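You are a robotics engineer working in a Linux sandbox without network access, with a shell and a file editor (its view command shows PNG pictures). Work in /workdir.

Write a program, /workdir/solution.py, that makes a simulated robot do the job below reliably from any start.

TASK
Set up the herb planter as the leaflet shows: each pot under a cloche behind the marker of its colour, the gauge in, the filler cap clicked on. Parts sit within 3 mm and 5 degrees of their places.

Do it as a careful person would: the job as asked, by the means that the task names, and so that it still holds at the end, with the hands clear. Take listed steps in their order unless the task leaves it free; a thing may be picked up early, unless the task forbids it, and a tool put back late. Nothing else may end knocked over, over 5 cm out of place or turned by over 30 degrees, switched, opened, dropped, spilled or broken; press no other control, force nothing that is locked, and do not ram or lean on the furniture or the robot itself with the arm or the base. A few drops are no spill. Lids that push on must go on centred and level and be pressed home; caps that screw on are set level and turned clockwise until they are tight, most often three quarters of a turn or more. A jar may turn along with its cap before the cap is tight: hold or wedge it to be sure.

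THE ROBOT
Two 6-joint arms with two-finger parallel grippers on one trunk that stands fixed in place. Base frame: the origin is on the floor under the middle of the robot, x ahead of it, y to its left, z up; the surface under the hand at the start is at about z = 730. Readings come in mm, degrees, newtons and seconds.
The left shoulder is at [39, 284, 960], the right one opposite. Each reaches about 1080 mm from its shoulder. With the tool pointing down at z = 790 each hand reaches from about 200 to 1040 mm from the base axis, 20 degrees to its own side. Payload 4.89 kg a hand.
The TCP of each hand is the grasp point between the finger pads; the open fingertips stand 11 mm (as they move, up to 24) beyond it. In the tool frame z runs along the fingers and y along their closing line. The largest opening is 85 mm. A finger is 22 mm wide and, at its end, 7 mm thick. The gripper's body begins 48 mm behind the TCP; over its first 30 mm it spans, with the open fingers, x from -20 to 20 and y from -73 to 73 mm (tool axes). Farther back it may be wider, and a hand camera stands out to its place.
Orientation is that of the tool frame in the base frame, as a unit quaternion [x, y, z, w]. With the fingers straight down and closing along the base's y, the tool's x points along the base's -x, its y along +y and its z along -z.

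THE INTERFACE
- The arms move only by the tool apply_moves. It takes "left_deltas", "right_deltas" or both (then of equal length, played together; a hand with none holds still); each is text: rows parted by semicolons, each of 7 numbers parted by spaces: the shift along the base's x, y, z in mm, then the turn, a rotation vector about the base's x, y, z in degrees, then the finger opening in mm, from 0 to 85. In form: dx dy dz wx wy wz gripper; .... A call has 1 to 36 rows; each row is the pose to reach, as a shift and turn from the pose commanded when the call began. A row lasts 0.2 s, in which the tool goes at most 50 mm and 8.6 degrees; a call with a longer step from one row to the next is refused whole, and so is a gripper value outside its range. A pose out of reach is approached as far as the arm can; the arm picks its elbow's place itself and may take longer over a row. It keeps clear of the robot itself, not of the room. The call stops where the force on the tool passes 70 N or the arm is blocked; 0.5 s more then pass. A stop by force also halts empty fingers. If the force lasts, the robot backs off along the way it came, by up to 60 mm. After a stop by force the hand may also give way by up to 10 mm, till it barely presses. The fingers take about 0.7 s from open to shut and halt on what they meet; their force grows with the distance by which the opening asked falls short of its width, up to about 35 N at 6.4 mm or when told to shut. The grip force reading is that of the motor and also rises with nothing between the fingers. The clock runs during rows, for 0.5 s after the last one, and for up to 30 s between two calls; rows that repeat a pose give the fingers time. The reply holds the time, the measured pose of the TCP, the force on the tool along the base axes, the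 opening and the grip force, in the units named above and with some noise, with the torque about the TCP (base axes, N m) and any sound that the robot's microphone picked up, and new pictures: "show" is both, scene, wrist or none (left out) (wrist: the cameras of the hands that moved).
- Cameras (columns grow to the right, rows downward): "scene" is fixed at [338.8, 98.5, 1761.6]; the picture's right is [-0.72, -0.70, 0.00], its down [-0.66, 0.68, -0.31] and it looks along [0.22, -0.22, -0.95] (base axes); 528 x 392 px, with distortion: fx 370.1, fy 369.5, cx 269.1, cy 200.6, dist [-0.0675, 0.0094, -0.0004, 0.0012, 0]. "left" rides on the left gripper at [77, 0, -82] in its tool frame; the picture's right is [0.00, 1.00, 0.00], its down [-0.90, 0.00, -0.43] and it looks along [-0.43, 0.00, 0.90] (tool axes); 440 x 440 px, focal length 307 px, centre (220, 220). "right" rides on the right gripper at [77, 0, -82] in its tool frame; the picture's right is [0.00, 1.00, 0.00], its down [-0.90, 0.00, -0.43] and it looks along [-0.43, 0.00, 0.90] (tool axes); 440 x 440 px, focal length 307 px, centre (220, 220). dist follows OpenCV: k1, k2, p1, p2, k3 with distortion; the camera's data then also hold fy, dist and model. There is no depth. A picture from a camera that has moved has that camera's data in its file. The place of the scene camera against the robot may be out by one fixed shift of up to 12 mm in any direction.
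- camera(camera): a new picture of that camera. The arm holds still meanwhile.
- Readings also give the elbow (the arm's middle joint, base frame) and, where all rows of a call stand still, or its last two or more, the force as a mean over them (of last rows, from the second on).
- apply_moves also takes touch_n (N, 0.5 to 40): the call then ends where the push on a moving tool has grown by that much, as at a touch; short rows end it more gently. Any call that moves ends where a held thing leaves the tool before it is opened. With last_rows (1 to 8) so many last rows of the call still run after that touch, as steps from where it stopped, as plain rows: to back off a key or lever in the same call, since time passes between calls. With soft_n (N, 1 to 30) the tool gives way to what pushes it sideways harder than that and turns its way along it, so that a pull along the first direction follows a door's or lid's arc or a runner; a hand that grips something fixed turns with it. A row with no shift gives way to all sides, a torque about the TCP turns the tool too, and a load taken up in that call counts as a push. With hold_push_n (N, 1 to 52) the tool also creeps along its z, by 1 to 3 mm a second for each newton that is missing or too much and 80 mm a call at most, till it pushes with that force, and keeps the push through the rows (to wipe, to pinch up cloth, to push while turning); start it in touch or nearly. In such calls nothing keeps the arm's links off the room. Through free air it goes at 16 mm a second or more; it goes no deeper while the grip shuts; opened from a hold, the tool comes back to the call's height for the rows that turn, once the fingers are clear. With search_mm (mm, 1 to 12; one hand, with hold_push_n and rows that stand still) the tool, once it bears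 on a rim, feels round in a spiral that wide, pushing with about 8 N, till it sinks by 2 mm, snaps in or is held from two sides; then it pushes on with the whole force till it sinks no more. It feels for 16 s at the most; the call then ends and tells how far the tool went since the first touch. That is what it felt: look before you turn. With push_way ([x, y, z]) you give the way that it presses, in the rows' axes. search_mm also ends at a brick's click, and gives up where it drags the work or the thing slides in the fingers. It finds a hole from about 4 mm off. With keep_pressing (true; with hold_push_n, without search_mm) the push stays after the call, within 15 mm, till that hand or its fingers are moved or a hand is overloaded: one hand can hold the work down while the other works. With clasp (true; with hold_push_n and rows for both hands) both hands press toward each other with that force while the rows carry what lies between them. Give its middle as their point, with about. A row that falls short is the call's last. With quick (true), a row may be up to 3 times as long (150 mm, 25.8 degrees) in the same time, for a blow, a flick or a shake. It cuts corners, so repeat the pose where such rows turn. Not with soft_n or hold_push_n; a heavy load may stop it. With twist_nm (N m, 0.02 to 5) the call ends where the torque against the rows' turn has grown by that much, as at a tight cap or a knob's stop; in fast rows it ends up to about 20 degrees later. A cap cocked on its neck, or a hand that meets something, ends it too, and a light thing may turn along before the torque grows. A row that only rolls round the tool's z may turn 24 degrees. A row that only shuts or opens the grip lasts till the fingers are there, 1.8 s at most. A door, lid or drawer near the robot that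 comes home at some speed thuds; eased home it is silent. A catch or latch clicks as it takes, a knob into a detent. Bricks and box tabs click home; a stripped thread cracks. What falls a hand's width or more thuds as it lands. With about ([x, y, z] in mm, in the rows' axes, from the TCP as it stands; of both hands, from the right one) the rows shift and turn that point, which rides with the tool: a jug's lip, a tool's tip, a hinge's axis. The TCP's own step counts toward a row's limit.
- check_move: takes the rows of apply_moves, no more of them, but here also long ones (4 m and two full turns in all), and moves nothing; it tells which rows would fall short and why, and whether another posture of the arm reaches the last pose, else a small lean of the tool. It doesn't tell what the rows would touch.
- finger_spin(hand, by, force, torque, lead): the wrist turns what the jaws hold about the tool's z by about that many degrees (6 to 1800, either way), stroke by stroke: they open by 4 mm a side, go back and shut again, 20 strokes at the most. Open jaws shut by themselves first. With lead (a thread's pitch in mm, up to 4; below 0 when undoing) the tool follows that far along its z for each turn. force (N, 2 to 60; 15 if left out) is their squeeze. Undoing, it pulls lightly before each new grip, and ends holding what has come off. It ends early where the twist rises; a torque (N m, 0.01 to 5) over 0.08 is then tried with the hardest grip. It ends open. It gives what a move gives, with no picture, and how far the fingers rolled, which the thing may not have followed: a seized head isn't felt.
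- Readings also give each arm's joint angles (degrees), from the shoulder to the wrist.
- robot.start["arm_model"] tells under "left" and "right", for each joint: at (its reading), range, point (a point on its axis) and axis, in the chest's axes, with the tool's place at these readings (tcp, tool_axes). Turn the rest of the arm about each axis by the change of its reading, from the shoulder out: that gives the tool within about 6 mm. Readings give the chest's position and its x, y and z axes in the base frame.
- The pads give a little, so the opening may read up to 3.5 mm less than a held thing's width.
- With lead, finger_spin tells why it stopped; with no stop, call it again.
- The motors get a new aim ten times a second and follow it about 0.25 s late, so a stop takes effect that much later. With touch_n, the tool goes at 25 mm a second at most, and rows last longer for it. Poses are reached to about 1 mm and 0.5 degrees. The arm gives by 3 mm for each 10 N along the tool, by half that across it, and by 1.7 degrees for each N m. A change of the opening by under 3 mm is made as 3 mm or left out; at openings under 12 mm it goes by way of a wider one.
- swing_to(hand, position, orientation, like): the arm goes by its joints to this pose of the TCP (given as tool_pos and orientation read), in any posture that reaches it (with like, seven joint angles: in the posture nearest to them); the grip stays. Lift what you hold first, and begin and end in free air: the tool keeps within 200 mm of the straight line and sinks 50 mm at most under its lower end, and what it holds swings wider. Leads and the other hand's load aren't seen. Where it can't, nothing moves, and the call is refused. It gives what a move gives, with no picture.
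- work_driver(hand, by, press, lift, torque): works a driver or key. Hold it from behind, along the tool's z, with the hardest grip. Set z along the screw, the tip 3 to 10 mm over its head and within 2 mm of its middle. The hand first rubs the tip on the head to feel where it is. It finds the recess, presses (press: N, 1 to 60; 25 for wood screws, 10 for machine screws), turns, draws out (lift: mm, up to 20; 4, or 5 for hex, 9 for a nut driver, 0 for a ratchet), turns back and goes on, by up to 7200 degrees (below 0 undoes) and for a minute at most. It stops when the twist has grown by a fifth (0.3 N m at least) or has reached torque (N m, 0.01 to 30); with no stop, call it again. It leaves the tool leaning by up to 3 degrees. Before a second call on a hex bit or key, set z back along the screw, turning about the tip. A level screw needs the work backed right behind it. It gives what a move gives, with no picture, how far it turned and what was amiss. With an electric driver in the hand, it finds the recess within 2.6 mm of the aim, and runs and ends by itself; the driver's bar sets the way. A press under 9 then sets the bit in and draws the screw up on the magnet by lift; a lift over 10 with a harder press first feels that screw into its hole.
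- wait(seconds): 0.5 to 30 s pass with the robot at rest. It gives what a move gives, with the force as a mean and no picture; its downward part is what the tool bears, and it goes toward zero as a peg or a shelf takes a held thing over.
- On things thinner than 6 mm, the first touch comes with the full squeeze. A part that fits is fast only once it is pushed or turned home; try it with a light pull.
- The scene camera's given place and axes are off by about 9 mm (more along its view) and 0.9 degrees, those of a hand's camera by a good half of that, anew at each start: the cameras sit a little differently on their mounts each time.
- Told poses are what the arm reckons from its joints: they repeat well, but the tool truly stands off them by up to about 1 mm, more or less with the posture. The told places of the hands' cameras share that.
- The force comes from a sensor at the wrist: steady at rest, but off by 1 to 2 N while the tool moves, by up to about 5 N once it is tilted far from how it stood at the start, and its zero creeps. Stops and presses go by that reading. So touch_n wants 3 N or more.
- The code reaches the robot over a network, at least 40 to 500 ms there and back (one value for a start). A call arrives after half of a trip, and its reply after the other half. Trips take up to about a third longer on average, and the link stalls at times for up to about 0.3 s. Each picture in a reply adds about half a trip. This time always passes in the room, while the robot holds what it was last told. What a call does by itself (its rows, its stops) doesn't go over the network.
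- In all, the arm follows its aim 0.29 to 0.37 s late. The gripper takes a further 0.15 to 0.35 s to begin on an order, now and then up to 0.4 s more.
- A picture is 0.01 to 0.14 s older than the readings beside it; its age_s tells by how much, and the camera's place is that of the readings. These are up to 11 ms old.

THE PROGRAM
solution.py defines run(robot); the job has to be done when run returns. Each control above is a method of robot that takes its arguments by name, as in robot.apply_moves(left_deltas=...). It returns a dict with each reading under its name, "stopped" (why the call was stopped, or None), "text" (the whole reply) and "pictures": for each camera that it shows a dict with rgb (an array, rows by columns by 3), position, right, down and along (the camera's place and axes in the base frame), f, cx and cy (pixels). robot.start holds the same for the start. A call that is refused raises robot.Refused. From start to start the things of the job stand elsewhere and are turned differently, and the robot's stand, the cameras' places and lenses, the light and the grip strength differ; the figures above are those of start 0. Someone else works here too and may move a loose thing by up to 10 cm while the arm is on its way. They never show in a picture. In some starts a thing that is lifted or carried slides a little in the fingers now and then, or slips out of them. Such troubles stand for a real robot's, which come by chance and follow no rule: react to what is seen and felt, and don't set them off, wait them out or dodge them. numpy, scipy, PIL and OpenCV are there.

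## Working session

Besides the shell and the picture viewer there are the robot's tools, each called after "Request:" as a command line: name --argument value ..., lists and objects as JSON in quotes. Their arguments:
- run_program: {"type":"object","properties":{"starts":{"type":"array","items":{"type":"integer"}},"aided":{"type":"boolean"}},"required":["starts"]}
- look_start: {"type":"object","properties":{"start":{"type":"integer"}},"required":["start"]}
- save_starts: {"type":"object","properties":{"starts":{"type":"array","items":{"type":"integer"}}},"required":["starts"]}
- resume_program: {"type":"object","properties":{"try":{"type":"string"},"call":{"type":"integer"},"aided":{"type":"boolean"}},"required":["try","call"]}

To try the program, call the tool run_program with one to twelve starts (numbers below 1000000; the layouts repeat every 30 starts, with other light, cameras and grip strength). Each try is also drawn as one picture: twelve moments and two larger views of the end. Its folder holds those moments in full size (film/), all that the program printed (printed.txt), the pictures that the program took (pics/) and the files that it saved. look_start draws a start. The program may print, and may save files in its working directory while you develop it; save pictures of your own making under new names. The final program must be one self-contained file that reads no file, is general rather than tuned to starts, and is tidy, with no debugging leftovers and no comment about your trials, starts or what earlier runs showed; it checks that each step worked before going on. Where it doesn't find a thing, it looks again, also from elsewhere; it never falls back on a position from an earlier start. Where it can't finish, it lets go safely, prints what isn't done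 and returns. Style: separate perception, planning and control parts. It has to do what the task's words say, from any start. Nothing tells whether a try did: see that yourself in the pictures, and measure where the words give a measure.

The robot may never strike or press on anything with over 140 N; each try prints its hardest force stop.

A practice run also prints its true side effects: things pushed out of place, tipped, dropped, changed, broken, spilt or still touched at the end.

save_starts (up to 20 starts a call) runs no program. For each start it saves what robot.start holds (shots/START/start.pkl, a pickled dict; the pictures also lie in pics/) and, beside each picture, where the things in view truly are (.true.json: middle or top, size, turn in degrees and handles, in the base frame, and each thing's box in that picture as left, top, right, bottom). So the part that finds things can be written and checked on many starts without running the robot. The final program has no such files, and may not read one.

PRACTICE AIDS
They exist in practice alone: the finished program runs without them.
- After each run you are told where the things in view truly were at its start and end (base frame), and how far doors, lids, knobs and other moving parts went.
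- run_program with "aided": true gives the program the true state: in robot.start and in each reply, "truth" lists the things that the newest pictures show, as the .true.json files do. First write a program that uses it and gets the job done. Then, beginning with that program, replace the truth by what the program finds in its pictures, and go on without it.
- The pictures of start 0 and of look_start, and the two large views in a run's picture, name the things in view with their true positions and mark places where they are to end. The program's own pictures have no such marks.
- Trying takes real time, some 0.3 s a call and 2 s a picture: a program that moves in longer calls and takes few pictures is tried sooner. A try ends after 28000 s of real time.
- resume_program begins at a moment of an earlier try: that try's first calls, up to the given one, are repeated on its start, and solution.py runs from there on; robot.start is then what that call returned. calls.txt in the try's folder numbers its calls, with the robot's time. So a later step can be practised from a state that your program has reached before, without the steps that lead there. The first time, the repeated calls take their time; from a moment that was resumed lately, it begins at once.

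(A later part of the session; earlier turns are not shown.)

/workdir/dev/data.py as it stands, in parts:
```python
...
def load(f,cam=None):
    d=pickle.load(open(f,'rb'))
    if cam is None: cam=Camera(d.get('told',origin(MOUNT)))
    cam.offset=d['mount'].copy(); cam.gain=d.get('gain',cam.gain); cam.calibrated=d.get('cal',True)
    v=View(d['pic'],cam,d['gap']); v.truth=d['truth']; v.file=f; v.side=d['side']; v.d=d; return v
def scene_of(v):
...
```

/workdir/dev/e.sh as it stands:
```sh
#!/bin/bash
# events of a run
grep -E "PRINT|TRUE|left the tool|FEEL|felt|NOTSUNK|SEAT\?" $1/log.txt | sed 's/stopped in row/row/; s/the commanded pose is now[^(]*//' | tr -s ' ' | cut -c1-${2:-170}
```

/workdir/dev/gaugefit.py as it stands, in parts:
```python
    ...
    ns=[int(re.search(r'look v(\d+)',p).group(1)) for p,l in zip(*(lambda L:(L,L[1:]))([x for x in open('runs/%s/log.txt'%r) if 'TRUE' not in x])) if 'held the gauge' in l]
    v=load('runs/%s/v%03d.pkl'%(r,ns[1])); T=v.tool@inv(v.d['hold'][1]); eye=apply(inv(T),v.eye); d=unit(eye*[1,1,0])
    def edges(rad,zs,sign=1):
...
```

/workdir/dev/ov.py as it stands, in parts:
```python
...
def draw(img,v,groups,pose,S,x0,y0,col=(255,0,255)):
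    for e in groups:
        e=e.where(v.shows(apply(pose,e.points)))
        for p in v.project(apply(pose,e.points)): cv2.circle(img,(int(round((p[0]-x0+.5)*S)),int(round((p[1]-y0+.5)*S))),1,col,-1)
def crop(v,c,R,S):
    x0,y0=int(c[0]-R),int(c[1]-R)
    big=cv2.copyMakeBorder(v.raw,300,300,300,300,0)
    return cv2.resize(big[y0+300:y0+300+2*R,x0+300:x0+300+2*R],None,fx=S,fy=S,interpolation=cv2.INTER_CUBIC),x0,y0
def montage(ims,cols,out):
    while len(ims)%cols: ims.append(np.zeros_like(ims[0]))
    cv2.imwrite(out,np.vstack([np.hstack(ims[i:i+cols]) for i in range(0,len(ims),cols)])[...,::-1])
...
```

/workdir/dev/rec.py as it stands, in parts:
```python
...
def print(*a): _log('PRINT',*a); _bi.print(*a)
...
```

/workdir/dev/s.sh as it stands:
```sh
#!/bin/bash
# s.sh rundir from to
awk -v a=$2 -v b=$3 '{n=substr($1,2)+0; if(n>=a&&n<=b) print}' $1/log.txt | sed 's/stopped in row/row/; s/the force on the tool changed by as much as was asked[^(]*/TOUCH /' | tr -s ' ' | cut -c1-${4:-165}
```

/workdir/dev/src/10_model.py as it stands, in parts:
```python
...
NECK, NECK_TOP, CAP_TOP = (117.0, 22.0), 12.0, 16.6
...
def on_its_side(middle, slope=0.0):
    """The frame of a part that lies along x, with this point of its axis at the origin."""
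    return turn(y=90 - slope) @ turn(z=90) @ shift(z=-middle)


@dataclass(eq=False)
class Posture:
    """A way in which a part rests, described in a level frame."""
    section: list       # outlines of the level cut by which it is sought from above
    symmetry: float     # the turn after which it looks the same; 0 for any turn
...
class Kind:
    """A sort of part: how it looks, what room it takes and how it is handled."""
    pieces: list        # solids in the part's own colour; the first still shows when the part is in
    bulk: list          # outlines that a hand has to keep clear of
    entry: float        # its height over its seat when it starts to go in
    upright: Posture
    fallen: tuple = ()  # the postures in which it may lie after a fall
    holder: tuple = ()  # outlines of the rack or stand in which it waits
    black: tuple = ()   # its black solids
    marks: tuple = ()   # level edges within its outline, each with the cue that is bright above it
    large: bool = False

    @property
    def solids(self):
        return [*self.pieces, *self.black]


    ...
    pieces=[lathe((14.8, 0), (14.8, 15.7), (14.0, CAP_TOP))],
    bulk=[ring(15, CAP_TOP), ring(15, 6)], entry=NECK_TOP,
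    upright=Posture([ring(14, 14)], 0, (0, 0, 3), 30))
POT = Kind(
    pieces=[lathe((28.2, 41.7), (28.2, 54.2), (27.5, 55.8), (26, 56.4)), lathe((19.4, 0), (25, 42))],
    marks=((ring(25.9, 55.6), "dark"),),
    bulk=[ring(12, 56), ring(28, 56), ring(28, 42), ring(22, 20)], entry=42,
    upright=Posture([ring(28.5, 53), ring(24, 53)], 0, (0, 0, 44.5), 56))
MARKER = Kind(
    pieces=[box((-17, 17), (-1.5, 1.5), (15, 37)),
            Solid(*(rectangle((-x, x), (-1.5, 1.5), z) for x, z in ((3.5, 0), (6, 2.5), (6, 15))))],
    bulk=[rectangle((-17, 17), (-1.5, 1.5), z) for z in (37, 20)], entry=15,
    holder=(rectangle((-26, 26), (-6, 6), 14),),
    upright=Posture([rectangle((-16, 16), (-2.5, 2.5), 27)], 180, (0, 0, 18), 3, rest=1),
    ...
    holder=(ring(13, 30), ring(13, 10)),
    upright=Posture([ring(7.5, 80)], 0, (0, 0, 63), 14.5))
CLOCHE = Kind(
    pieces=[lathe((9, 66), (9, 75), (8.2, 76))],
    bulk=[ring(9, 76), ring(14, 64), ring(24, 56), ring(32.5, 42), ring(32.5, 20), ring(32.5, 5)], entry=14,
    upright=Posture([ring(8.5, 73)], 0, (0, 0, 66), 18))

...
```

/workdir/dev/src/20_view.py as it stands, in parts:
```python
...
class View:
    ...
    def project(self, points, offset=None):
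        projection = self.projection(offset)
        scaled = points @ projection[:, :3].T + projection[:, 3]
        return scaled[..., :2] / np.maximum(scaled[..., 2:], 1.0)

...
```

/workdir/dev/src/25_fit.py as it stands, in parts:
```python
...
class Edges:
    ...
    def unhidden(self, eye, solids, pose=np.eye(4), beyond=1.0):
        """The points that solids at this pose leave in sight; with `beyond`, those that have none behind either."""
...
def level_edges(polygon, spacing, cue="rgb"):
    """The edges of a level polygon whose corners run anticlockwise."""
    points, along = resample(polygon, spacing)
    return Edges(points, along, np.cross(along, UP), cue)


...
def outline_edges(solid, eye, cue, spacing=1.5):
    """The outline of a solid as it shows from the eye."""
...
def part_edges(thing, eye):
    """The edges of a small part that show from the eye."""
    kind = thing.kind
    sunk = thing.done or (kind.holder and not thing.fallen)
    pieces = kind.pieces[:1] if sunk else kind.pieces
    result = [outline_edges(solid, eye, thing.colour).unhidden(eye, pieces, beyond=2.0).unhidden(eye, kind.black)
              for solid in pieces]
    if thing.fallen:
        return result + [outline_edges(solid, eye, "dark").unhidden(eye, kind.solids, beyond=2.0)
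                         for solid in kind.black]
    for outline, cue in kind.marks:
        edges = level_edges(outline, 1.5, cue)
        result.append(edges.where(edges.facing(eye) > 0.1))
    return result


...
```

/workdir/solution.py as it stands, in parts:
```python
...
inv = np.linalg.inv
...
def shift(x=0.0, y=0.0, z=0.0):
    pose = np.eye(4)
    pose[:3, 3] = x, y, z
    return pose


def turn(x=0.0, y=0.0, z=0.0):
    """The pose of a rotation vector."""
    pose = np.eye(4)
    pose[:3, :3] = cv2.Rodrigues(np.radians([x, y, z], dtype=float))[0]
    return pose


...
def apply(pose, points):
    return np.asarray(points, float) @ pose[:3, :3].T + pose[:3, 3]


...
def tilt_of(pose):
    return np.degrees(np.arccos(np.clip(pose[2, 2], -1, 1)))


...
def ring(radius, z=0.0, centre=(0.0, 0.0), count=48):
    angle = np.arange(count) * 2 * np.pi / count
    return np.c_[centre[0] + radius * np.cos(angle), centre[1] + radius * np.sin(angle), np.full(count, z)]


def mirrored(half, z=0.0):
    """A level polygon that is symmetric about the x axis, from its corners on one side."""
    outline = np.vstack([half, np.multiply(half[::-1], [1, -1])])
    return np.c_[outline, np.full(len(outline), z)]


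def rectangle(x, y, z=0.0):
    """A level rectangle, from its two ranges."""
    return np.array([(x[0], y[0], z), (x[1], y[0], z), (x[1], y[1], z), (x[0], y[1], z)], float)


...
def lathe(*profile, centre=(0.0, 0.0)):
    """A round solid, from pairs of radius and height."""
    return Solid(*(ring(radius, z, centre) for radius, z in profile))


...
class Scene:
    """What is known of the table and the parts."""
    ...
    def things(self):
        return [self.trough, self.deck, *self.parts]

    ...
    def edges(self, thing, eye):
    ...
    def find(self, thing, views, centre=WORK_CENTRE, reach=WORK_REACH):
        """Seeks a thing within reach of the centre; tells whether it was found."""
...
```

```bash
cd /workdir && cat dev/x_drop.py dev/data.py dev/ov.py dev/t_stock.py; ls runs | tail -20; dev/e.sh runs/016_start3 | head -60
```

```text
def _truth_of(thing,near):
    key='cloche' if thing.kind is CLOCHE else thing.name.split()[-1]
    c=[t for t in _T['truth'] or [] if t['name'].endswith(key) and (thing.kind not in (POT,MARKER) or t['name'].startswith(thing.colour))]
    return min(c,key=lambda t:norm(np.array(t['centre'][:2])-near[:2])) if c else None
def run(robot):
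    job=Job(robot); sc=job.scene; lk=job.lookout
    job.survey_views=lk.survey()
    job.attempt(sc.trough,job.draw_trough); job.attempt(sc.deck,job.install)
    for a in job.arms: lk.calibrate(a)
    x0=sc.trough.pose[0,3]+210
    plan=[(sc.cap,70,(x0,60)),(sc.gauge,0,(x0-20,-20)),(sc.pots[0],55,(x0+10,-150)),(sc.cloches[0],60,(x0+10,-270)),(sc.pots[1],0,(x0-120,-330)),(sc.pots[2],80,(x0-230,-330))]
    for thing,lean,xy in plan:
        try:
            if thing.pose is None: lk.search(thing)
            arm=job.picker.fetch(thing)
            z=900 if lean==0 else 790
            tool=shift(*xy,960)@turn(z=90*(1 if arm.side=='right' else -1)*bool(lean))@DOWN
            arm.travel(tool,960)
            if lean:
                tool=shift(*xy,960)@turn(x=lean*(1 if arm.side=='right' else -1))@turn(z=-90*(1 if arm.side=='right' else -1))@DOWN
                arm.travel(shift(*xy,960)@turn(z=-90*(1 if arm.side=='right' else -1))@DOWN,960); arm.move(tool)
            arm.move(at_height(tool,z+ (30 if lean>65 else 0)))
            arm.hold=None; arm.opening=85
            arm.send([np.r_[0,12*k*(lean==0),0,0,0,0] for k in range(1,6)])
            arm.move(at_height(arm.pose,960))
            robot.wait(seconds=3)
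            p=np.r_[xy,TABLE_Z]
            v=arm.look_from(hovering_pose(arm.kinematics,p,270,0)); t=_truth_of(thing,p)
            if t is None: print(thing.name,'not seen'); continue
            p=np.r_[t['centre'][:2],TABLE_Z]; ns=[]
            for h,r in ((240,-50),(240,50),(150,0),(150,90)):
                ns.append(arm.look_from(hovering_pose(arm.kinematics,p,h,r),TABLE_Z+h).n)
            t=_truth_of(thing,p); print(thing.name,lean,ns,t['centre'],t['yaw'],t['tilt'],t['foot_top_z'])
        except Setback as e:
            print(thing.name,e)
            for a in job.arms: job.picker.free_hand(a)
    job.finish()
import pickle,glob,json,sys,numpy as np,cv2
sys.path.insert(0,'/workdir')
from solution import *
def truth_pose(t):
    n=t['name']; T=shift(t['centre'][0],t['centre'][1],t['foot_top_z'][0])@turn(z=t['yaw'])
    if n=='planter deck': T=T@shift(z=11)
    return T
def load(f,cam=None):
    d=pickle.load(open(f,'rb'))
    if cam is None: cam=Camera(d.get('told',origin(MOUNT)))
    cam.offset=d['mount'].copy(); cam.gain=d.get('gain',cam.gain); cam.calibrated=d.get('cal',True)
    v=View(d['pic'],cam,d['gap']); v.truth=d['truth']; v.file=f; v.side=d['side']; v.d=d; return v
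def scene_of(v):
    s=Scene()
    for t in s.things:
        for e in v.d['things']:
            if e[0]==t.name:
                t.pose,t.done=e[1:3]; t.posture=t.kind.upright
                if len(e)>3: t.posture=[t.kind.upright,*t.kind.fallen][e[3] or 0]; t.handled=e[4]
    if 'maps' in v.d: s.table,s.leaflet,s.holders=v.d['maps']
    return s
def P(T): return '(%.2f %.2f %.2f yaw %.2f tilt %.2f)'%(*T[:3,3],yaw_of(T),tilt_of(T))
"""overlay: python dev/ov.py run out scale n:thing[:held|seat] ..."""
import sys; sys.path.insert(0,'/workdir/dev')
from data import *
def draw(img,v,groups,pose,S,x0,y0,col=(255,0,255)):
    for e in groups:
        e=e.where(v.shows(apply(pose,e.points)))
        for p in v.project(apply(pose,e.points)): cv2.circle(img,(int(round((p[0]-x0+.5)*S)),int(round((p[1]-y0+.5)*S))),1,col,-1)
def crop(v,c,R,S):
    x0,y0=int(c[0]-R),int(c[1]-R)
    big=cv2.copyMakeBorder(v.raw,300,300,300,300,0)
    return cv2.resize(big[y0+300:y0+300+2*R,x0+300:x0+300+2*R],None,fx=S,fy=S,interpolation=cv2.INTER_CUBIC),x0,y0
def montage(ims,cols,out):
    while len(ims)%cols: ims.append(np.zeros_like(ims[0]))
    cv2.imwrite(out,np.vstack([np.hstack(ims[i:i+cols]) for i in range(0,len(ims),cols)])[...,::-1])
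if __name__=='__main__':
    run,out,R,S,cols=sys.argv[1],sys.argv[2],int(sys.argv[3]),int(sys.argv[4]),int(sys.argv[5]); ims=[]
    for a in sys.argv[6:]:
        n,name=a.split(':')[:2]; v=load('%s/v%03d.pkl'%(run,int(n))); s=scene_of(v)
        th=[t for t in s.things if name in t.name][0]
        held=v.d['hold'] and v.d['hold'][0]==th.name
        pose=v.tool@inv(v.d['hold'][1]) if held else th.pose
        c=v.project(apply(pose,np.vstack([p.corners for p in th.kind.solids]).mean(0)))
        img,x0,y0=crop(v,c,R,S)
        draw(img,v,s.edges(th,apply(inv(pose),v.eye)),pose,S,x0,y0)
        cv2.putText(img,a,(4,14),0,0.5,(255,255,255),1); ims.append(img)
    montage(ims,cols,out)
"""offline: take_stock on recorded survey views"""
import sys,time; sys.path.insert(0,'/workdir/dev')
from ov import *
from multiprocessing import Pool
cv2.setNumThreads(1)
def one(r):
    cams={}; views=[]
    for n in range(1,9):
        d=pickle.load(open('%s/v%03d.pkl'%(r,n),'rb')); cams.setdefault(d['side'],Camera(d.get('told',origin(MOUNT))))
        v=load('%s/v%03d.pkl'%(r,n),cams[d['side']]); v.camera.calibrated=False; views.append(v)
    for side,c in cams.items(): c.balance([v for v in views if v.side==side])
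    s=Scene(); t0=time.time(); s.take_stock(views); dt=time.time()-t0
    tr=[t for v in views for t in v.truth or []]; out=[]
    for th in s.things:
        key='cloche' if th.kind is CLOCHE else th.name.split()[-1]
        c=[t for t in tr if t['name'].endswith(key) and (th.kind not in (POT,MARKER) or t['name'].startswith(th.colour))]
        if th.pose is None: out.append(th.name+' MISSING'); continue
        if not c: continue
        e=min(norm(np.array(t['centre'][:2])-th.pose[:2,3]) for t in c)
        if e>6: out.append('%s %.0f'%(th.name,e))
    lf=[t for t in tr if t['name']=='leaflet']
    dl=min(-depth_within(s.leaflet,origin(t.pose)) for t in s.things if t.pose is not None) if s.leaflet is not None else -1
    dtb=min(depth_within(s.table,origin(t.pose)) for t in s.things if t.pose is not None)
    return '%s %.1fs leaf x%.0f y%.0f..%.0f true %s room %.0f table %.0f %s'%(r[5:],dt,s.leaflet[:,0].min(),s.leaflet[:,1].min(),s.leaflet[:,1].max(),lf and lf[0]['centre'][:2],dl,dtb,out)
if __name__=='__main__':
    for l in Pool(2).imap(one,sys.argv[1:]): print(l)
012_start119
012_start122
012_start125
013_start29
014_start10
014_start11
014_start12
014_start13
014_start14
014_start2
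014_start3
014_start4
014_start5
014_start6
014_start8
014_start9
015_start13
015_start2
016_start3
016_start8
[45 84s] TRUE planter trough [501.0, -20.0, 759.0] yaw -90.0 tilt 0
[86 155s] FEEL from (459.9 -19.2 823.3 yaw -90.6 tilt 0.4)
[87 162s] felt [-4.6 -0.1 -5.4] [-0.08 0.47 6.44] time: 161.9 left_tool_pos: [455.3, -19.3, 817.9] left_orientation: [0.711, 0.703, 0.002, -0.001] left_contact_force: [0.
[93 170s] SEAT? the deck [25] [ 0.7 -4.3 -0.2] [ 0.1 0. -0.1] 1.00/224/0.1 err [-0.7 0. 0.3] yaw 0.6
[98 186s] SEAT? the deck [26, 27] [ 0.8 -4.8 -0.2] [ 0.1 -0.2 -0.3] 0.95/416/0.1 err [-1.2 -0.1 0.3] yaw 0.4
[98 186s] PRINT the deck: it does not sit in its seat
[106 206s] SEAT? the deck [30, 31] [ 0.8 -4.8 0.2] [ 0.5 -0.2 -0.3] 0.82/364/0.1 err [-1.2 -0. 0.7] yaw 0.3
[136 264s] PRINT the deck: the trough is not where it was
[158 304s] PRINT the deck: the trough is nowhere to be seen
[181 347s] PRINT the deck: the trough is nowhere to be seen
[204 392s] PRINT the deck: the trough is nowhere to be seen
[231 453s] TRUE filler cap [712.0, 73.0, 738.0] yaw -12.0 tilt 180
[239 467s] PRINT the filler cap 70 [80, 81, 82, 83] [712.0, 73.0, 738.0] -12.0 180 [730.0, 747.0]
[262 506s] TRUE water gauge [648.0, -50.0, 738.0] yaw 87.0 tilt 86
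[270 520s] PRINT the gauge 0 [89, 90, 91, 92] [648.0, -50.0, 738.0] 87.0 86 [722.0, 754.0]
[299 584s] TRUE red basil pot [743.0, -134.0, 754.0] yaw -173.0 tilt 78
[307 599s] PRINT the red pot 55 [98, 99, 100, 101] [743.0, -134.0, 754.0] -173.0 78 [711.0, 798.0]
[334 658s] TRUE cloche [725.0, -246.0, 759.0] yaw 179.0 tilt 124
[342 673s] PRINT cloche 1 60 [107, 108, 109, 110] [725.0, -246.0, 759.0] 179.0 124 [709.0, 809.0]
[347 681s] TRUE yellow chives pot [678.0, -382.0, 768.0] yaw -87.0 tilt 0
[369 716s] PRINT the yellow pot not seen
[395 772s] PRINT the blue pot not seen
```

```bash
cd /workdir && dev/s.sh runs/016_start3 40 140 200
```

```text
[45 84s] look v013 right (500.9 -89.8 929.7 yaw 0.1 tilt 0.3) gap 84.6
[45 84s] TRUE planter trough [501.0, -20.0, 759.0] yaw -90.0 tilt 0
[47 86s] look v014 right (499.5 50.2 929.7 yaw 0.0 tilt 0.2) gap 84.6
[47 86s] fit the trough p0 [13, 14] (499.8 -19.9 730.0 yaw -90.4 tilt 0.0) 0.96/173/0.2 err [-1.2 0.1 -0. ] yaw -0.4
[47 86s] ===== the deck install
[52 98s] look v015 left (792.0 170.2 900.9 yaw -103.8 tilt 0.3) gap 85.0
[55 105s] look v016 left (791.6 170.8 901.0 yaw 66.2 tilt 0.1) gap 85.0
[57 109s] look v017 left (791.6 170.9 900.9 yaw -18.6 tilt 0.0) gap 85.0
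[57 109s] fit the deck p0 [17] (791.7 171.0 750.8 yaw -1.8 tilt 0.1) 1.00/218/0.1 err [-0.3 -1. 0.3] yaw 0.2
[57 109s] fit the deck p0 [15, 16, 17] (791.8 171.0 750.4 yaw -1.6 tilt 0.0) 1.00/669/0.1 err [-0.2 -1. -0.1] yaw 0.4
[60 115s] look v018 left (499.3 -89.6 929.3 yaw -0.8 tilt 0.3) gap 85.0
[62 117s] look v019 left (500.0 50.0 929.7 yaw -0.3 tilt 0.3) gap 85.0
[62 117s] fit the trough p0 [18, 19] (499.6 -20.0 730.0 yaw -90.3 tilt 0.0) 0.87/157/0.2 err [-1.4 0. -0. ] yaw -0.3
[64 120s] look v020 left (790.7 129.2 930.4 yaw -1.4 tilt 0.1) gap 85.0
[64 120s] fit the deck p0 [20] (791.8 171.0 750.3 yaw -1.6 tilt 0.1) 1.00/237/0.1 err [-0.2 -1. -0.2] yaw 0.4
[64 120s] fit the filler cap p0 [20] (905.3 289.9 740.0 yaw -0.0 tilt 0.0) 1.00/66/0.3 err [-0.7 -0.1 0.5]
[66 122s] look v021 left (790.8 129.0 831.9 yaw -1.4 tilt 0.4) gap 35.9
[66 122s] fit the deck p0 [20, 21] (791.7 171.0 750.5 yaw -1.6 tilt 0.0) 1.00/385/0.1 err [-0.3 -1. -0. ] yaw 0.4
[74 133s] look v022 left (790.4 129.9 777.6 yaw -1.4 tilt 0.2) gap 35.9
[74 133s] fit the deck p0 [22] (791.8 170.9 750.6 yaw -1.6 tilt 0.3) 0.99/98/0.1 err [-0.2 -1.1 0.1] yaw 0.4
[76 135s] look v023 left (790.4 129.9 777.5 yaw -1.4 tilt 0.1) gap 12.1
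[76 135s] learn the deck change [0. 0.1 0.1] [-0.1 -0.3 0.2] 0.95/83/0.1 GRASP err [-0.2 -0.7 -1. ] yaw 0.6 tilt 0
[80 144s] look v024 left (572.0 -109.9 925.6 yaw -90.2 tilt 0.2) gap 12.1
[80 144s] held the deck change [-0. -0.1 -0.2] [-0. -0. 0.] 0.93/81/0.1 GRASP err [-0. -0.6 -0.1] yaw -0.2 tilt 0
[80 144s] fit the trough p0 [24] (501.6 -19.3 730.0 yaw -90.3 tilt 0.0) 1.00/59/0.2 err [ 0.6 0.7 -0. ] yaw -0.3
[86 155s] STOP row 9 (left hand): TOUCH (459.9 -19.2 823.3 yaw -90.6 tilt 0.4) [ 0.6 -0.1 -0.3] gap 12.1
[86 155s] FEEL from (459.9 -19.2 823.3 yaw -90.6 tilt 0.4)
[87 162s] STOP row 3 (left hand): it sank and bears again, or is held from two sides; the commanded pose is now the measured one (455.3 -19.3 817.9 yaw -90.6 tilt 0.3) [-0.08 0.47 6.44] gap 12.1
[87 162s] felt [-4.6 -0.1 -5.4] [-0.08 0.47 6.44] time: 161.9 left_tool_pos: [455.3, -19.3, 817.9] left_orientation: [0.711, 0.703, 0.002, -0.001] left_contact_force: [0.6, 1.9, 0.5] left_mean force: 
[87 162s] sunk the deck [ 0.7 -4.2 -1. ] F [-0.08 0.47 6.44]
[93 170s] look v025 left (455.3 -19.3 929.2 yaw -90.6 tilt 0.3) gap 85.0
[93 170s] SEAT? the deck [25] [ 0.7 -4.3 -0.2] [ 0.1 0. -0.1] 1.00/224/0.1 err [-0.7 0. 0.3] yaw 0.6
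[96 180s] look v026 right (501.5 -19.9 949.8 yaw -17.7 tilt 0.2) gap 84.6
[98 186s] look v027 right (501.9 -19.2 949.7 yaw 102.2 tilt 0.2) gap 84.6
[98 186s] SEAT? the deck [26, 27] [ 0.8 -4.8 -0.2] [ 0.1 -0.2 -0.3] 0.95/416/0.1 err [-1.2 -0.1 0.3] yaw 0.4
[98 186s] PRINT the deck: it does not sit in its seat
[100 190s] look v028 right (501.3 -19.0 970.2 yaw -7.7 tilt 0.2) gap 84.6
[102 195s] look v029 right (501.4 -19.1 970.1 yaw 91.9 tilt 0.2) gap 84.6
[102 195s] fit the deck p0 [29] (501.1 -5.0 763.0 yaw -89.9 tilt 0.5) 0.35/92/0.3 err [ 3.1 15. -28.5] yaw 1.1
[102 195s] fit the deck p0 [28] (499.3 -8.2 764.1 yaw -92.0 tilt 0.5) 0.15/34/0.3 err [ 1.3 11.8 -27.4] yaw -1.0
[102 195s] fit the deck p0 [29] (501.0 67.8 766.1 yaw -90.6 tilt 0.2) 0.34/86/0.4 err [ 3. 87.8 -25.4] yaw 0.4
[102 195s] fit the deck p0 [28] (506.2 69.0 756.3 yaw -85.5 tilt 0.2) 0.18/38/0.4 err [ 8.2 89. -35.2] yaw 5.5
[102 195s] fit the deck p0 [28] (507.4 -52.8 738.9 yaw 87.6 tilt 0.4) 0.27/57/0.3 err [ 9.4 -32.8 -52.6] yaw 178.6
[102 195s] fit the deck p0 [29] (507.6 -58.0 751.1 yaw 91.8 tilt 0.1) 0.21/49/0.5 err [ 9.6 -38. -40.4] yaw -177.2
[102 195s] fit the deck p0 [28] (504.3 21.1 740.2 yaw 87.7 tilt 0.1) 0.24/50/0.3 err [ 6.3 41.1 -51.3] yaw 178.7
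[102 195s] fit the deck p0 [29] (505.7 16.1 747.0 yaw 89.3 tilt 0.5) 0.38/99/0.3 err [ 7.7 36.1 -44.5] yaw -179.7
[104 200s] look v030 right (501.8 -19.2 950.1 yaw -17.6 tilt 0.3) gap 84.6
[106 206s] look v031 right (501.7 -19.1 950.1 yaw 102.3 tilt 0.0) gap 84.6
[106 206s] SEAT? the deck [30, 31] [ 0.8 -4.8 0.2] [ 0.5 -0.2 -0.3] 0.82/364/0.1 err [-1.2 -0. 0.7] yaw 0.3
[109 214s] look v032 left (440.1 139.9 1070.0 yaw 0.0 tilt 0.3) gap 85.0
[111 218s] look v033 left (740.3 139.6 1069.4 yaw 0.0 tilt 11.6) gap 85.0
[113 221s] look v034 left (719.3 -129.8 1070.2 yaw 0.1 tilt 12.5) gap 85.0
[115 224s] look v035 left (440.2 -129.7 1069.7 yaw -0.1 tilt 0.3) gap 85.0
[119 232s] look v036 right (440.7 -680.3 1069.5 yaw 0.3 tilt 0.3) gap 84.6
[121 235s] look v037 right (740.6 -679.2 1069.7 yaw -0.1 tilt 11.9) gap 84.6
[123 238s] look v038 right (719.5 -400.1 1071.0 yaw -0.1 tilt 11.9) gap 84.6
[125 242s] look v039 right (440.1 -399.7 1069.4 yaw -0.0 tilt 0.4) gap 84.6
[125 242s] fit the deck p0 [35, 32] (497.9 -20.0 790.7 yaw -90.4 tilt 0.4) 1.00/433/0.1 err [-0.2 -0. -0.8] yaw 0.6
[125 242s] fit the deck p0 [35, 32] (506.1 2.9 747.2 yaw -93.1 tilt 0.5) 0.22/110/0.3 err [ 8.1 22.9 -44.3] yaw -2.1
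[125 242s] fit the deck p0 [32, 35] (499.7 55.6 787.4 yaw -90.3 tilt 0.9) 0.50/215/0.2 err [ 1.7 75.6 -4.1] yaw 0.7
[125 242s] fit the deck p0 [35, 32] (507.2 -72.3 744.5 yaw 86.4 tilt 0.1) 0.18/66/0.4 err [ 9.2 -52.3 -47. ] yaw 177.4
[127 248s] look v040 right (497.7 -20.2 940.6 yaw -42.5 tilt 0.1) gap 84.6
[130 255s] look v041 right (497.9 -20.1 940.6 yaw 127.4 tilt 0.2) gap 84.6
[132 259s] look v042 right (497.9 -20.0 940.9 yaw 42.5 tilt 0.1) gap 84.6
[132 259s] fit the deck p0 [42] (497.2 -19.8 791.0 yaw -90.7 tilt 0.1) 1.00/252/0.1 err [-0.8 0.2 -0.5] yaw 0.3
[132 259s] fit the deck p0 [40, 41, 42] (497.1 -20.3 790.8 yaw -90.8 tilt 0.2) 0.97/722/0.1 err [-0.9 -0.3 -0.7] yaw 0.2
[134 262s] look v043 right (501.2 -89.7 929.8 yaw -0.3 tilt 0.2) gap 84.6
[136 264s] look v044 right (501.7 51.5 930.4 yaw -0.2 tilt 0.2) gap 84.6
[136 264s] fit the trough p0 [43, 44] (497.0 -21.2 730.0 yaw -90.4 tilt 0.0) 0.23/42/0.2 err [-1. -1.2 -0. ] yaw 0.6
[136 264s] PRINT the deck: the trough is not where it was
[138 266s] look v045 right (501.6 -19.5 969.6 yaw -8.0 tilt 0.2) gap 84.6
[140 270s] look v046 right (501.8 -19.8 970.2 yaw 92.3 tilt 0.1) gap 84.6
```

```bash
cd /workdir && for r in runs/015_* runs/016_*; do echo $r; grep -E "sunk|NOTSUNK" $r/log.txt | cut -c1-100 | head -14; done; grep -n -B4 -A4 "sunk the deck" runs/016_start8/log.txt | cut -c1-220
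```

```text
runs/015_start13
[92 174s]    sunk the deck [ 0.2 -0.1  1.4] F [-0.3 -1.5  1.5]
[210 432s]    NOTSUNK the filler cap [ 0.9  0.6 11.8] F [ 0.02 -1.46  9.69]
[358 754s]    sunk the red pot [-0.4 -0.6  0.2] F [0.7 0.8 1.6]
[400 833s]    sunk the yellow pot [-0.5  0.3  0.5] F [0.7 1.3 1.6]
[435 892s]    sunk the blue pot [-0.2 -0.6  0.2] F [1.3 1.1 1.2]
[468 948s]    sunk the red marker [-0.3  0.1 -0.8] F [-0.2 -1.2  1.3]
[503 1004s]    sunk the yellow marker [ 0.2  0.4 -0.6] F [ 0.2 -1.2  1.1]
[538 1060s]    sunk the blue marker [-1.2 -0.4  0. ] F [ 0.5 -1.2  0.8]
[569 1114s]    sunk the gauge [0.1 0.1 0.6] F [-0.3 -1.4  0.9]
[647 1244s]    sunk cloche 1 [-0.3  0.1 -0.3] F [0.5 0.8 1.6]
[728 1378s]    sunk cloche 2 [-0.3 -0.4  0.3] F [0.  1.4 1.6]
[763 1436s]    sunk cloche 3 [ 0.3 -0.4  0.4] F [0.2 1.2 1.2]
[805 1525s]    NOTSUNK the filler cap [-1.3 -0.5 12.3] F [0.73 0.09 7.2 ]
[816 1555s]    NOTSUNK the filler cap [-1.3 -0.7 12.2] F [0.6  0.18 7.26]
runs/015_start2
[88 180s]    sunk the deck [0.5 0.2 0.8] F [-0.4 -0.3  2.1]
[134 273s]    sunk the filler cap [0.4 0.2 1. ] F [ 0.  -0.3  1.2]
[185 370s]    sunk the red pot [ 0.2 -0.2 -0. ] F [-0.9  0.2  0.2]
[220 437s]    sunk the yellow pot [-0.   0.5 -0.1] F [-0.1  0.5  0.6]
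[254 499s]    sunk the blue pot [ 0. -0.  0.] F [-1.4  1.3  0.9]
[290 565s]    sunk the red marker [-0.5  0.3 -0.2] F [ 0.  -0.3  0.2]
[326 629s]    sunk the yellow marker [0.2 0.9 0.2] F [-0.2 -0.3  1.3]
[362 693s]    sunk the blue marker [0.6 0.4 0.3] F [-0.2 -0.4  1.1]
[397 761s]    sunk the gauge [-0.  -0.2  0.5] F [ 0.2 -0.7  0.7]
[430 826s]    sunk cloche 1 [0.1 0.  0.2] F [-1.   0.6  0. ]
[464 889s]    sunk cloche 2 [ 0.1 -0.1  0. ] F [-1.9  0.1 -0.5]
[498 952s]    sunk cloche 3 [-1.1  0.1  0. ] F [-1.2  0.6  0.1]
runs/016_start3
[87 162s]    sunk the deck [ 0.7 -4.2 -1. ] F [-0.08  0.47  6.44]
runs/016_start8
[87 168s]    sunk the deck [ 0.9 -1.   0.4] F [-0.7  0.4  0.8]
88-[80 155s] look v024 left (492.4 -109.6 925.9 yaw -89.8 tilt 0.2) gap 12.0
89-[80 155s]    held the deck change [ 0.   0.  -0.1] [-0. -0. -0.] 0.97/72/0.1 GRASP err [-0.4 -1.1 -0.4] yaw 0.3 tilt 0
90-[80 155s]    fit the trough p0 [24] (421.1 -20.2 730.0 yaw -90.2 tilt 0.0) 1.00/55/0.2 err [ 1.1 -0.2 -0. ] yaw -0.2
91-[87 168s]    STOP stopped in row 4 (left hand): the force on the tool changed by as much as was asked; the commanded pose now lies on the row's line  (378.1 -20.4 818.9 yaw -90.5 tilt 0.0) [-0.7  0.4  0.8] gap 12.0
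92:[87 168s]    sunk the deck [ 0.9 -1.   0.4] F [-0.7  0.4  0.8]
93-[93 177s] look v025 left (378.4 -19.4 930.3 yaw -90.5 tilt 0.5) gap 85.2
94-[93 177s]    seat the deck [25] [ 1.  -0.7 -0.1] [ 0.  -0.1 -0.2] 1.00/232/0.1 err [ 0.3 -1.2  0.4] yaw -0.4
95-[96 188s] look v026 right (420.9 -20.5 942.1 yaw -36.9 tilt 0.3) gap 85.2
96-[99 196s] look v027 right (421.4 -20.2 942.0 yaw 132.6 tilt 0.1) gap 85.2
```

```bash
cd /workdir && cat > dev/crops.py <<'EOF'
"""crops.py out R S cols run:n:key ... : crops round the true place of a fallen thing"""
import sys; sys.path.insert(0,'/workdir/dev')
from ov import *
out,R,S,cols=sys.argv[1],int(sys.argv[2]),int(sys.argv[3]),int(sys.argv[4]); ims=[]
for a in sys.argv[5:]:
    run,n,key=a.split(':'); v=load('runs/%s/v%03d.pkl'%(run,int(n)))
    c=[t for t in v.truth if key in t['name'] and t['tilt']>20]
    img,x0,y0=crop(v,v.project(np.array(c[0]['centre'],float)),R,S)
    cv2.putText(img,a[4:],(4,14),0,0.45,(255,255,255),1); ims.append(img)
montage(ims,cols,out)
EOF
R=016_start8; python dev/crops.py /tmp/a.png 75 2 6 $R:34:cap $R:36:cap $R:37:cap $R:43:gauge $R:45:gauge $R:46:gauge $R:52:red $R:53:red $R:54:red $R:55:red $R:70:yellow $R:72:yellow $R:61:cloche $R:62:cloche $R:63:cloche $R:64:cloche 016_start3:109:cloche 016_start3:110:cloche; python - <<'EOF'
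import sys; sys.path.insert(0,'/workdir/dev')
from data import *
for r,n,k in (('016_start8',54,'red basil'),('016_start8',63,'cloche'),('016_start8',45,'gauge'),('016_start8',36,'cap')):
    v=load('runs/%s/v%03d.pkl'%(r,n)); print([t for t in v.truth if k in t['name'] and t['tilt']>20])
EOF
```

```text
[{'name': 'red basil pot', 'centre': [640.0, -141.0, 754.0], 'size': [56.0, 56.0, 56.0], 'yaw': -180.0, 'tilt': 78, 'foot_top_z': [721.0, 788.0]}]
[{'name': 'cloche', 'centre': [653.0, -246.0, 759.0], 'size': [65.0, 65.0, 76.0], 'yaw': 175.0, 'tilt': 124, 'foot_top_z': [704.0, 814.0]}]
[{'name': 'water gauge', 'centre': [512.0, -39.0, 738.0], 'size': [18.0, 18.0, 87.0], 'yaw': 93.0, 'tilt': 86, 'foot_top_z': [725.0, 751.0]}]
[{'name': 'filler cap', 'centre': [630.0, 78.0, 748.0], 'size': [30.0, 30.0, 17.0], 'yaw': -15.0, 'tilt': 180, 'foot_top_z': [740.0, 757.0]}]
```

View /tmp/a.png

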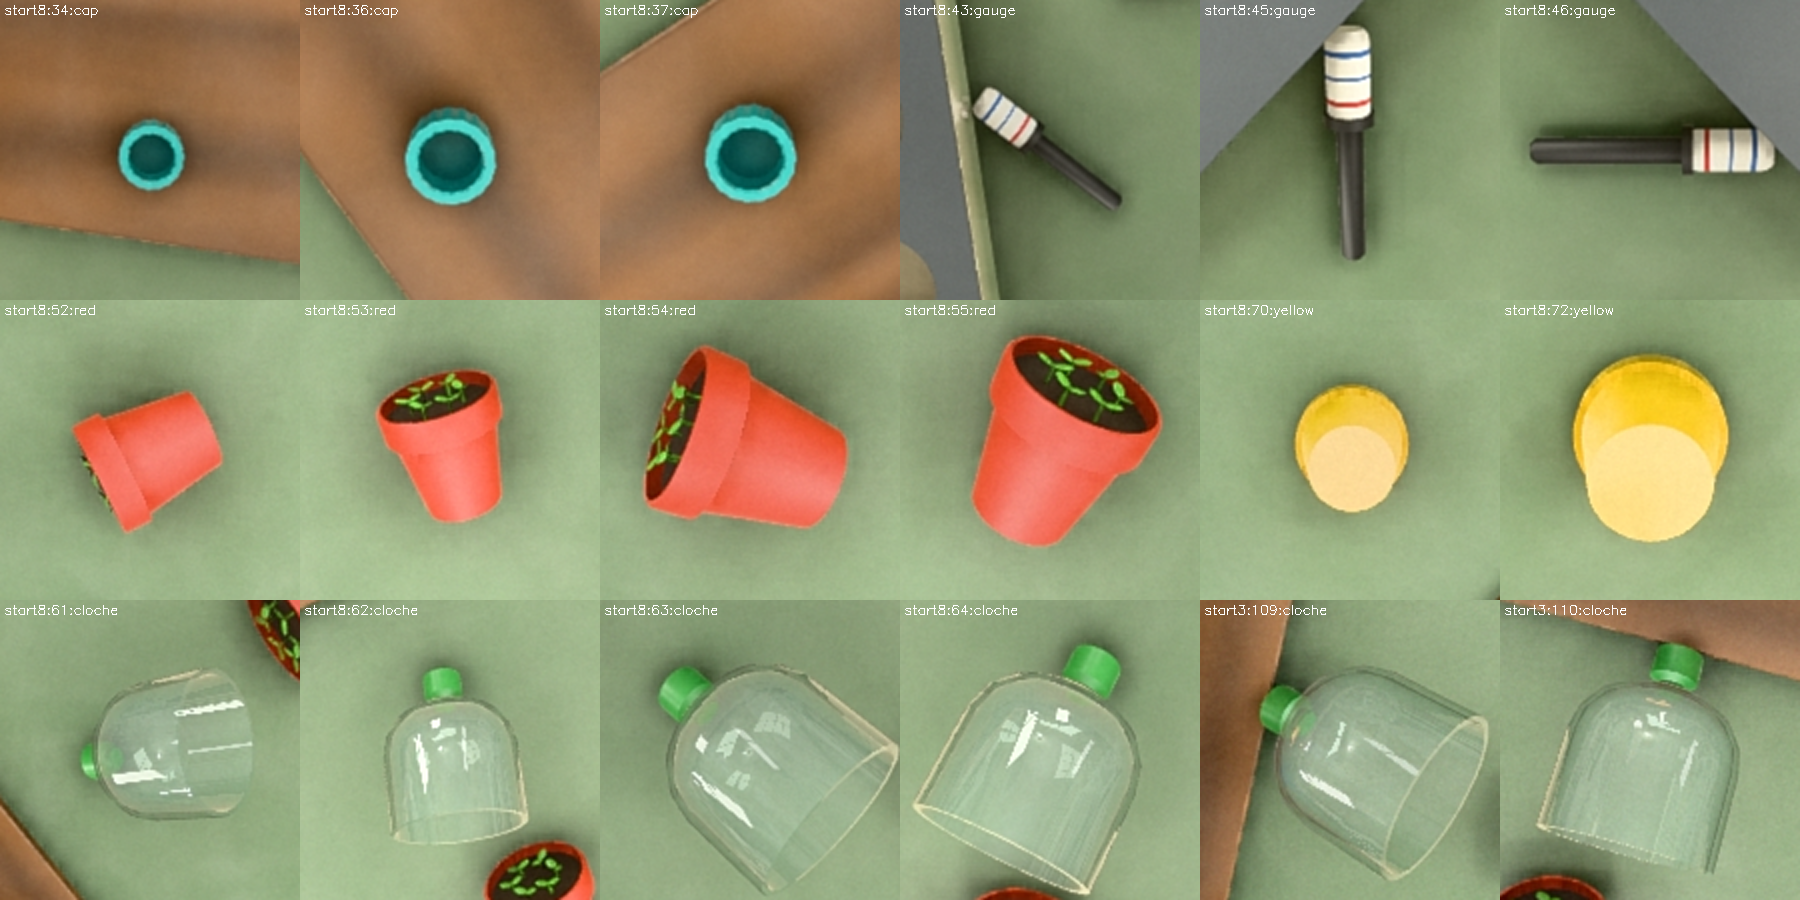

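```bash
cd /workdir
python - <<'EOF'
import re
def sub(path, old, new, count=1):
    s=open(path).read()
    assert s.count(old)>=1, (path, old)
    if count==1: assert s.count(old)==1, ('multi',path,old)
    open(path,'w').write(s.replace(old,new))
m='dev/src/10_model.py'
sub(m,'''    return turn(y=90 - slope) @ turn(z=90) @ shift(z=-middle)

''','''    return turn(y=90 - slope) @ turn(z=90) @ shift(z=-middle)


def upside_down(height):
    return shift(z=height) @ turn(x=180)

''')
sub(m,'''    fallen: tuple = ()  # the postures in which it may lie after a fall
''','''    fallen: tuple = ()  # the postures in which it may lie after a fall, each a further quarter turn from upright
''')
sub(m,'''    large: bool = False

    @property
    def solids(self):''','''    mouth: tuple = ()   # the same for its underside, each with the cue that is bright inside it
    large: bool = False

    @property
    def postures(self):
        return [self.upright, *self.fallen]

    @property
    def solids(self):''')
sub(m,'''    bulk=[ring(15, CAP_TOP), ring(15, 6)], entry=NECK_TOP,
    upright=Posture([ring(14, 14)], 0, (0, 0, 3), 30))''','''    mouth=((ring(11.2, -0.6), "dark"),),
    bulk=[ring(15, CAP_TOP), ring(15, 6)], entry=NECK_TOP,
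    upright=Posture([ring(14, 14)], 0, (0, 0, 3), 30),
    fallen=(Posture([rectangle((-8, 8), (-14, 14))], 360, (0, 0, -6), 30, rest=14.8, frame=on_its_side(8.3)),
            Posture([ring(14, 14)], 0, (0, 0, 3), 30, frame=upside_down(CAP_TOP))))''')
sub(m,'''    upright=Posture([ring(28.5, 53), ring(24, 53)], 0, (0, 0, 44.5), 56))''','''    upright=Posture([ring(28.5, 53), ring(24, 53)], 0, (0, 0, 44.5), 56),
    fallen=(Posture([mirrored([(24, 28), (13, 28), (-28, 19)])], 360, (19, 0, -2), 56,
                    rest=24.4, frame=on_its_side(28, slope=12)),
            Posture([ring(26, 14)], 0, (0, 0, 4), 56, frame=upside_down(56.4))))''')
sub(m,'''    upright=Posture([ring(7.5, 80)], 0, (0, 0, 63), 14.5))''','''    upright=Posture([ring(7.5, 80)], 0, (0, 0, 63), 14.5),
    fallen=(Posture([rectangle((-14, 14), (-7, 7))], 360, (-37, 0, -8), 9.3,
                    rest=10, frame=on_its_side(73, slope=4.4)),))''')
sub(m,'''    pieces=[lathe((9, 66), (9, 75), (8.2, 76))],
''','''    pieces=[lathe((9, 66), (9, 75), (8.2, 76))],
    mouth=((ring(32.5), "white"),),
''')
sub(m,'''    upright=Posture([ring(8.5, 73)], 0, (0, 0, 66), 18))''','''    upright=Posture([ring(8.5, 73)], 0, (0, 0, 66), 18),
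    fallen=(Posture([ring(7.5)], 360, (-41, 0, 20), 65, rest=10.5, frame=on_its_side(71, slope=-34)),))''')
f='dev/src/25_fit.py'
sub(f,'''        return result + [outline_edges(solid, eye, "dark").unhidden(eye, kind.solids, beyond=2.0)
                         for solid in kind.black]
''','''        result += [outline_edges(solid, eye, "dark").unhidden(eye, kind.solids, beyond=2.0) for solid in kind.black]
        return result + [level_edges(outline, 1.5, cue).unhidden(eye, kind.solids) for outline, cue in kind.mouth]
''')
EOF
cat > dev/t_fallen.py <<'EOF'
"""offline: find fallen things. args run:key:n1,n2"""
import sys,time; sys.path.insert(0,'/workdir/dev')
from ov import *
import solution as S_
ims=[]
for a in sys.argv[1:]:
    run,key,ns=a.split(':'); views=[load('runs/%s/v%03d.pkl'%(run,int(n))) for n in ns.split(',')]
    s=scene_of(views[0]); th=[t for t in s.things if key in t.name][0]; th.handled=True; th.pose=None; th.done=False
    tk='cloche' if th.kind is CLOCHE else th.name.split()[-1]
    tr=[t for v in views for t in v.truth if t['name'].endswith(tk) and (th.kind not in (POT,MARKER) or t['name'].startswith(th.colour))]
    t=max(tr,key=lambda t:t['tilt']); c=np.array(t['centre'])
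    log=[]; f0=Scene.fit
    def fit(self,thing,*a,**k):
        f=f0(self,thing,*a,**k); log.append((thing.kind.postures.index(thing.posture),f)); return f
    Scene.fit=fit; t0=time.time(); ok=s.find(th,views,c+[30,-20,0],250); dt=time.time()-t0; Scene.fit=f0
    best={}
    for p,f in log:
        if p not in best or f.share>best[p].share: best[p]=f
    print(a,'%.1fs'%dt,len(log),{p:'%.2f/%d'%(f.share,f.count) for p,f in best.items()},end=' ')
    if not ok: print('NOT FOUND'); continue
    print('p',th.kind.postures.index(th.posture),(apply(th.pose,(0,0,t['size'][2]/2))-c).round(1),'tilt %.0f/%d'%(tilt_of(th.pose),t['tilt']))
    v=views[-1]; img,x0,y0=crop(v,v.project(c.astype(float)),70,2)
    draw(img,v,s.edges(th,apply(inv(th.pose),v.eye)),th.pose,2,x0,y0); ims.append(img)
montage(ims,6,'/tmp/a.png')
EOF
```

```text
(no output)
```

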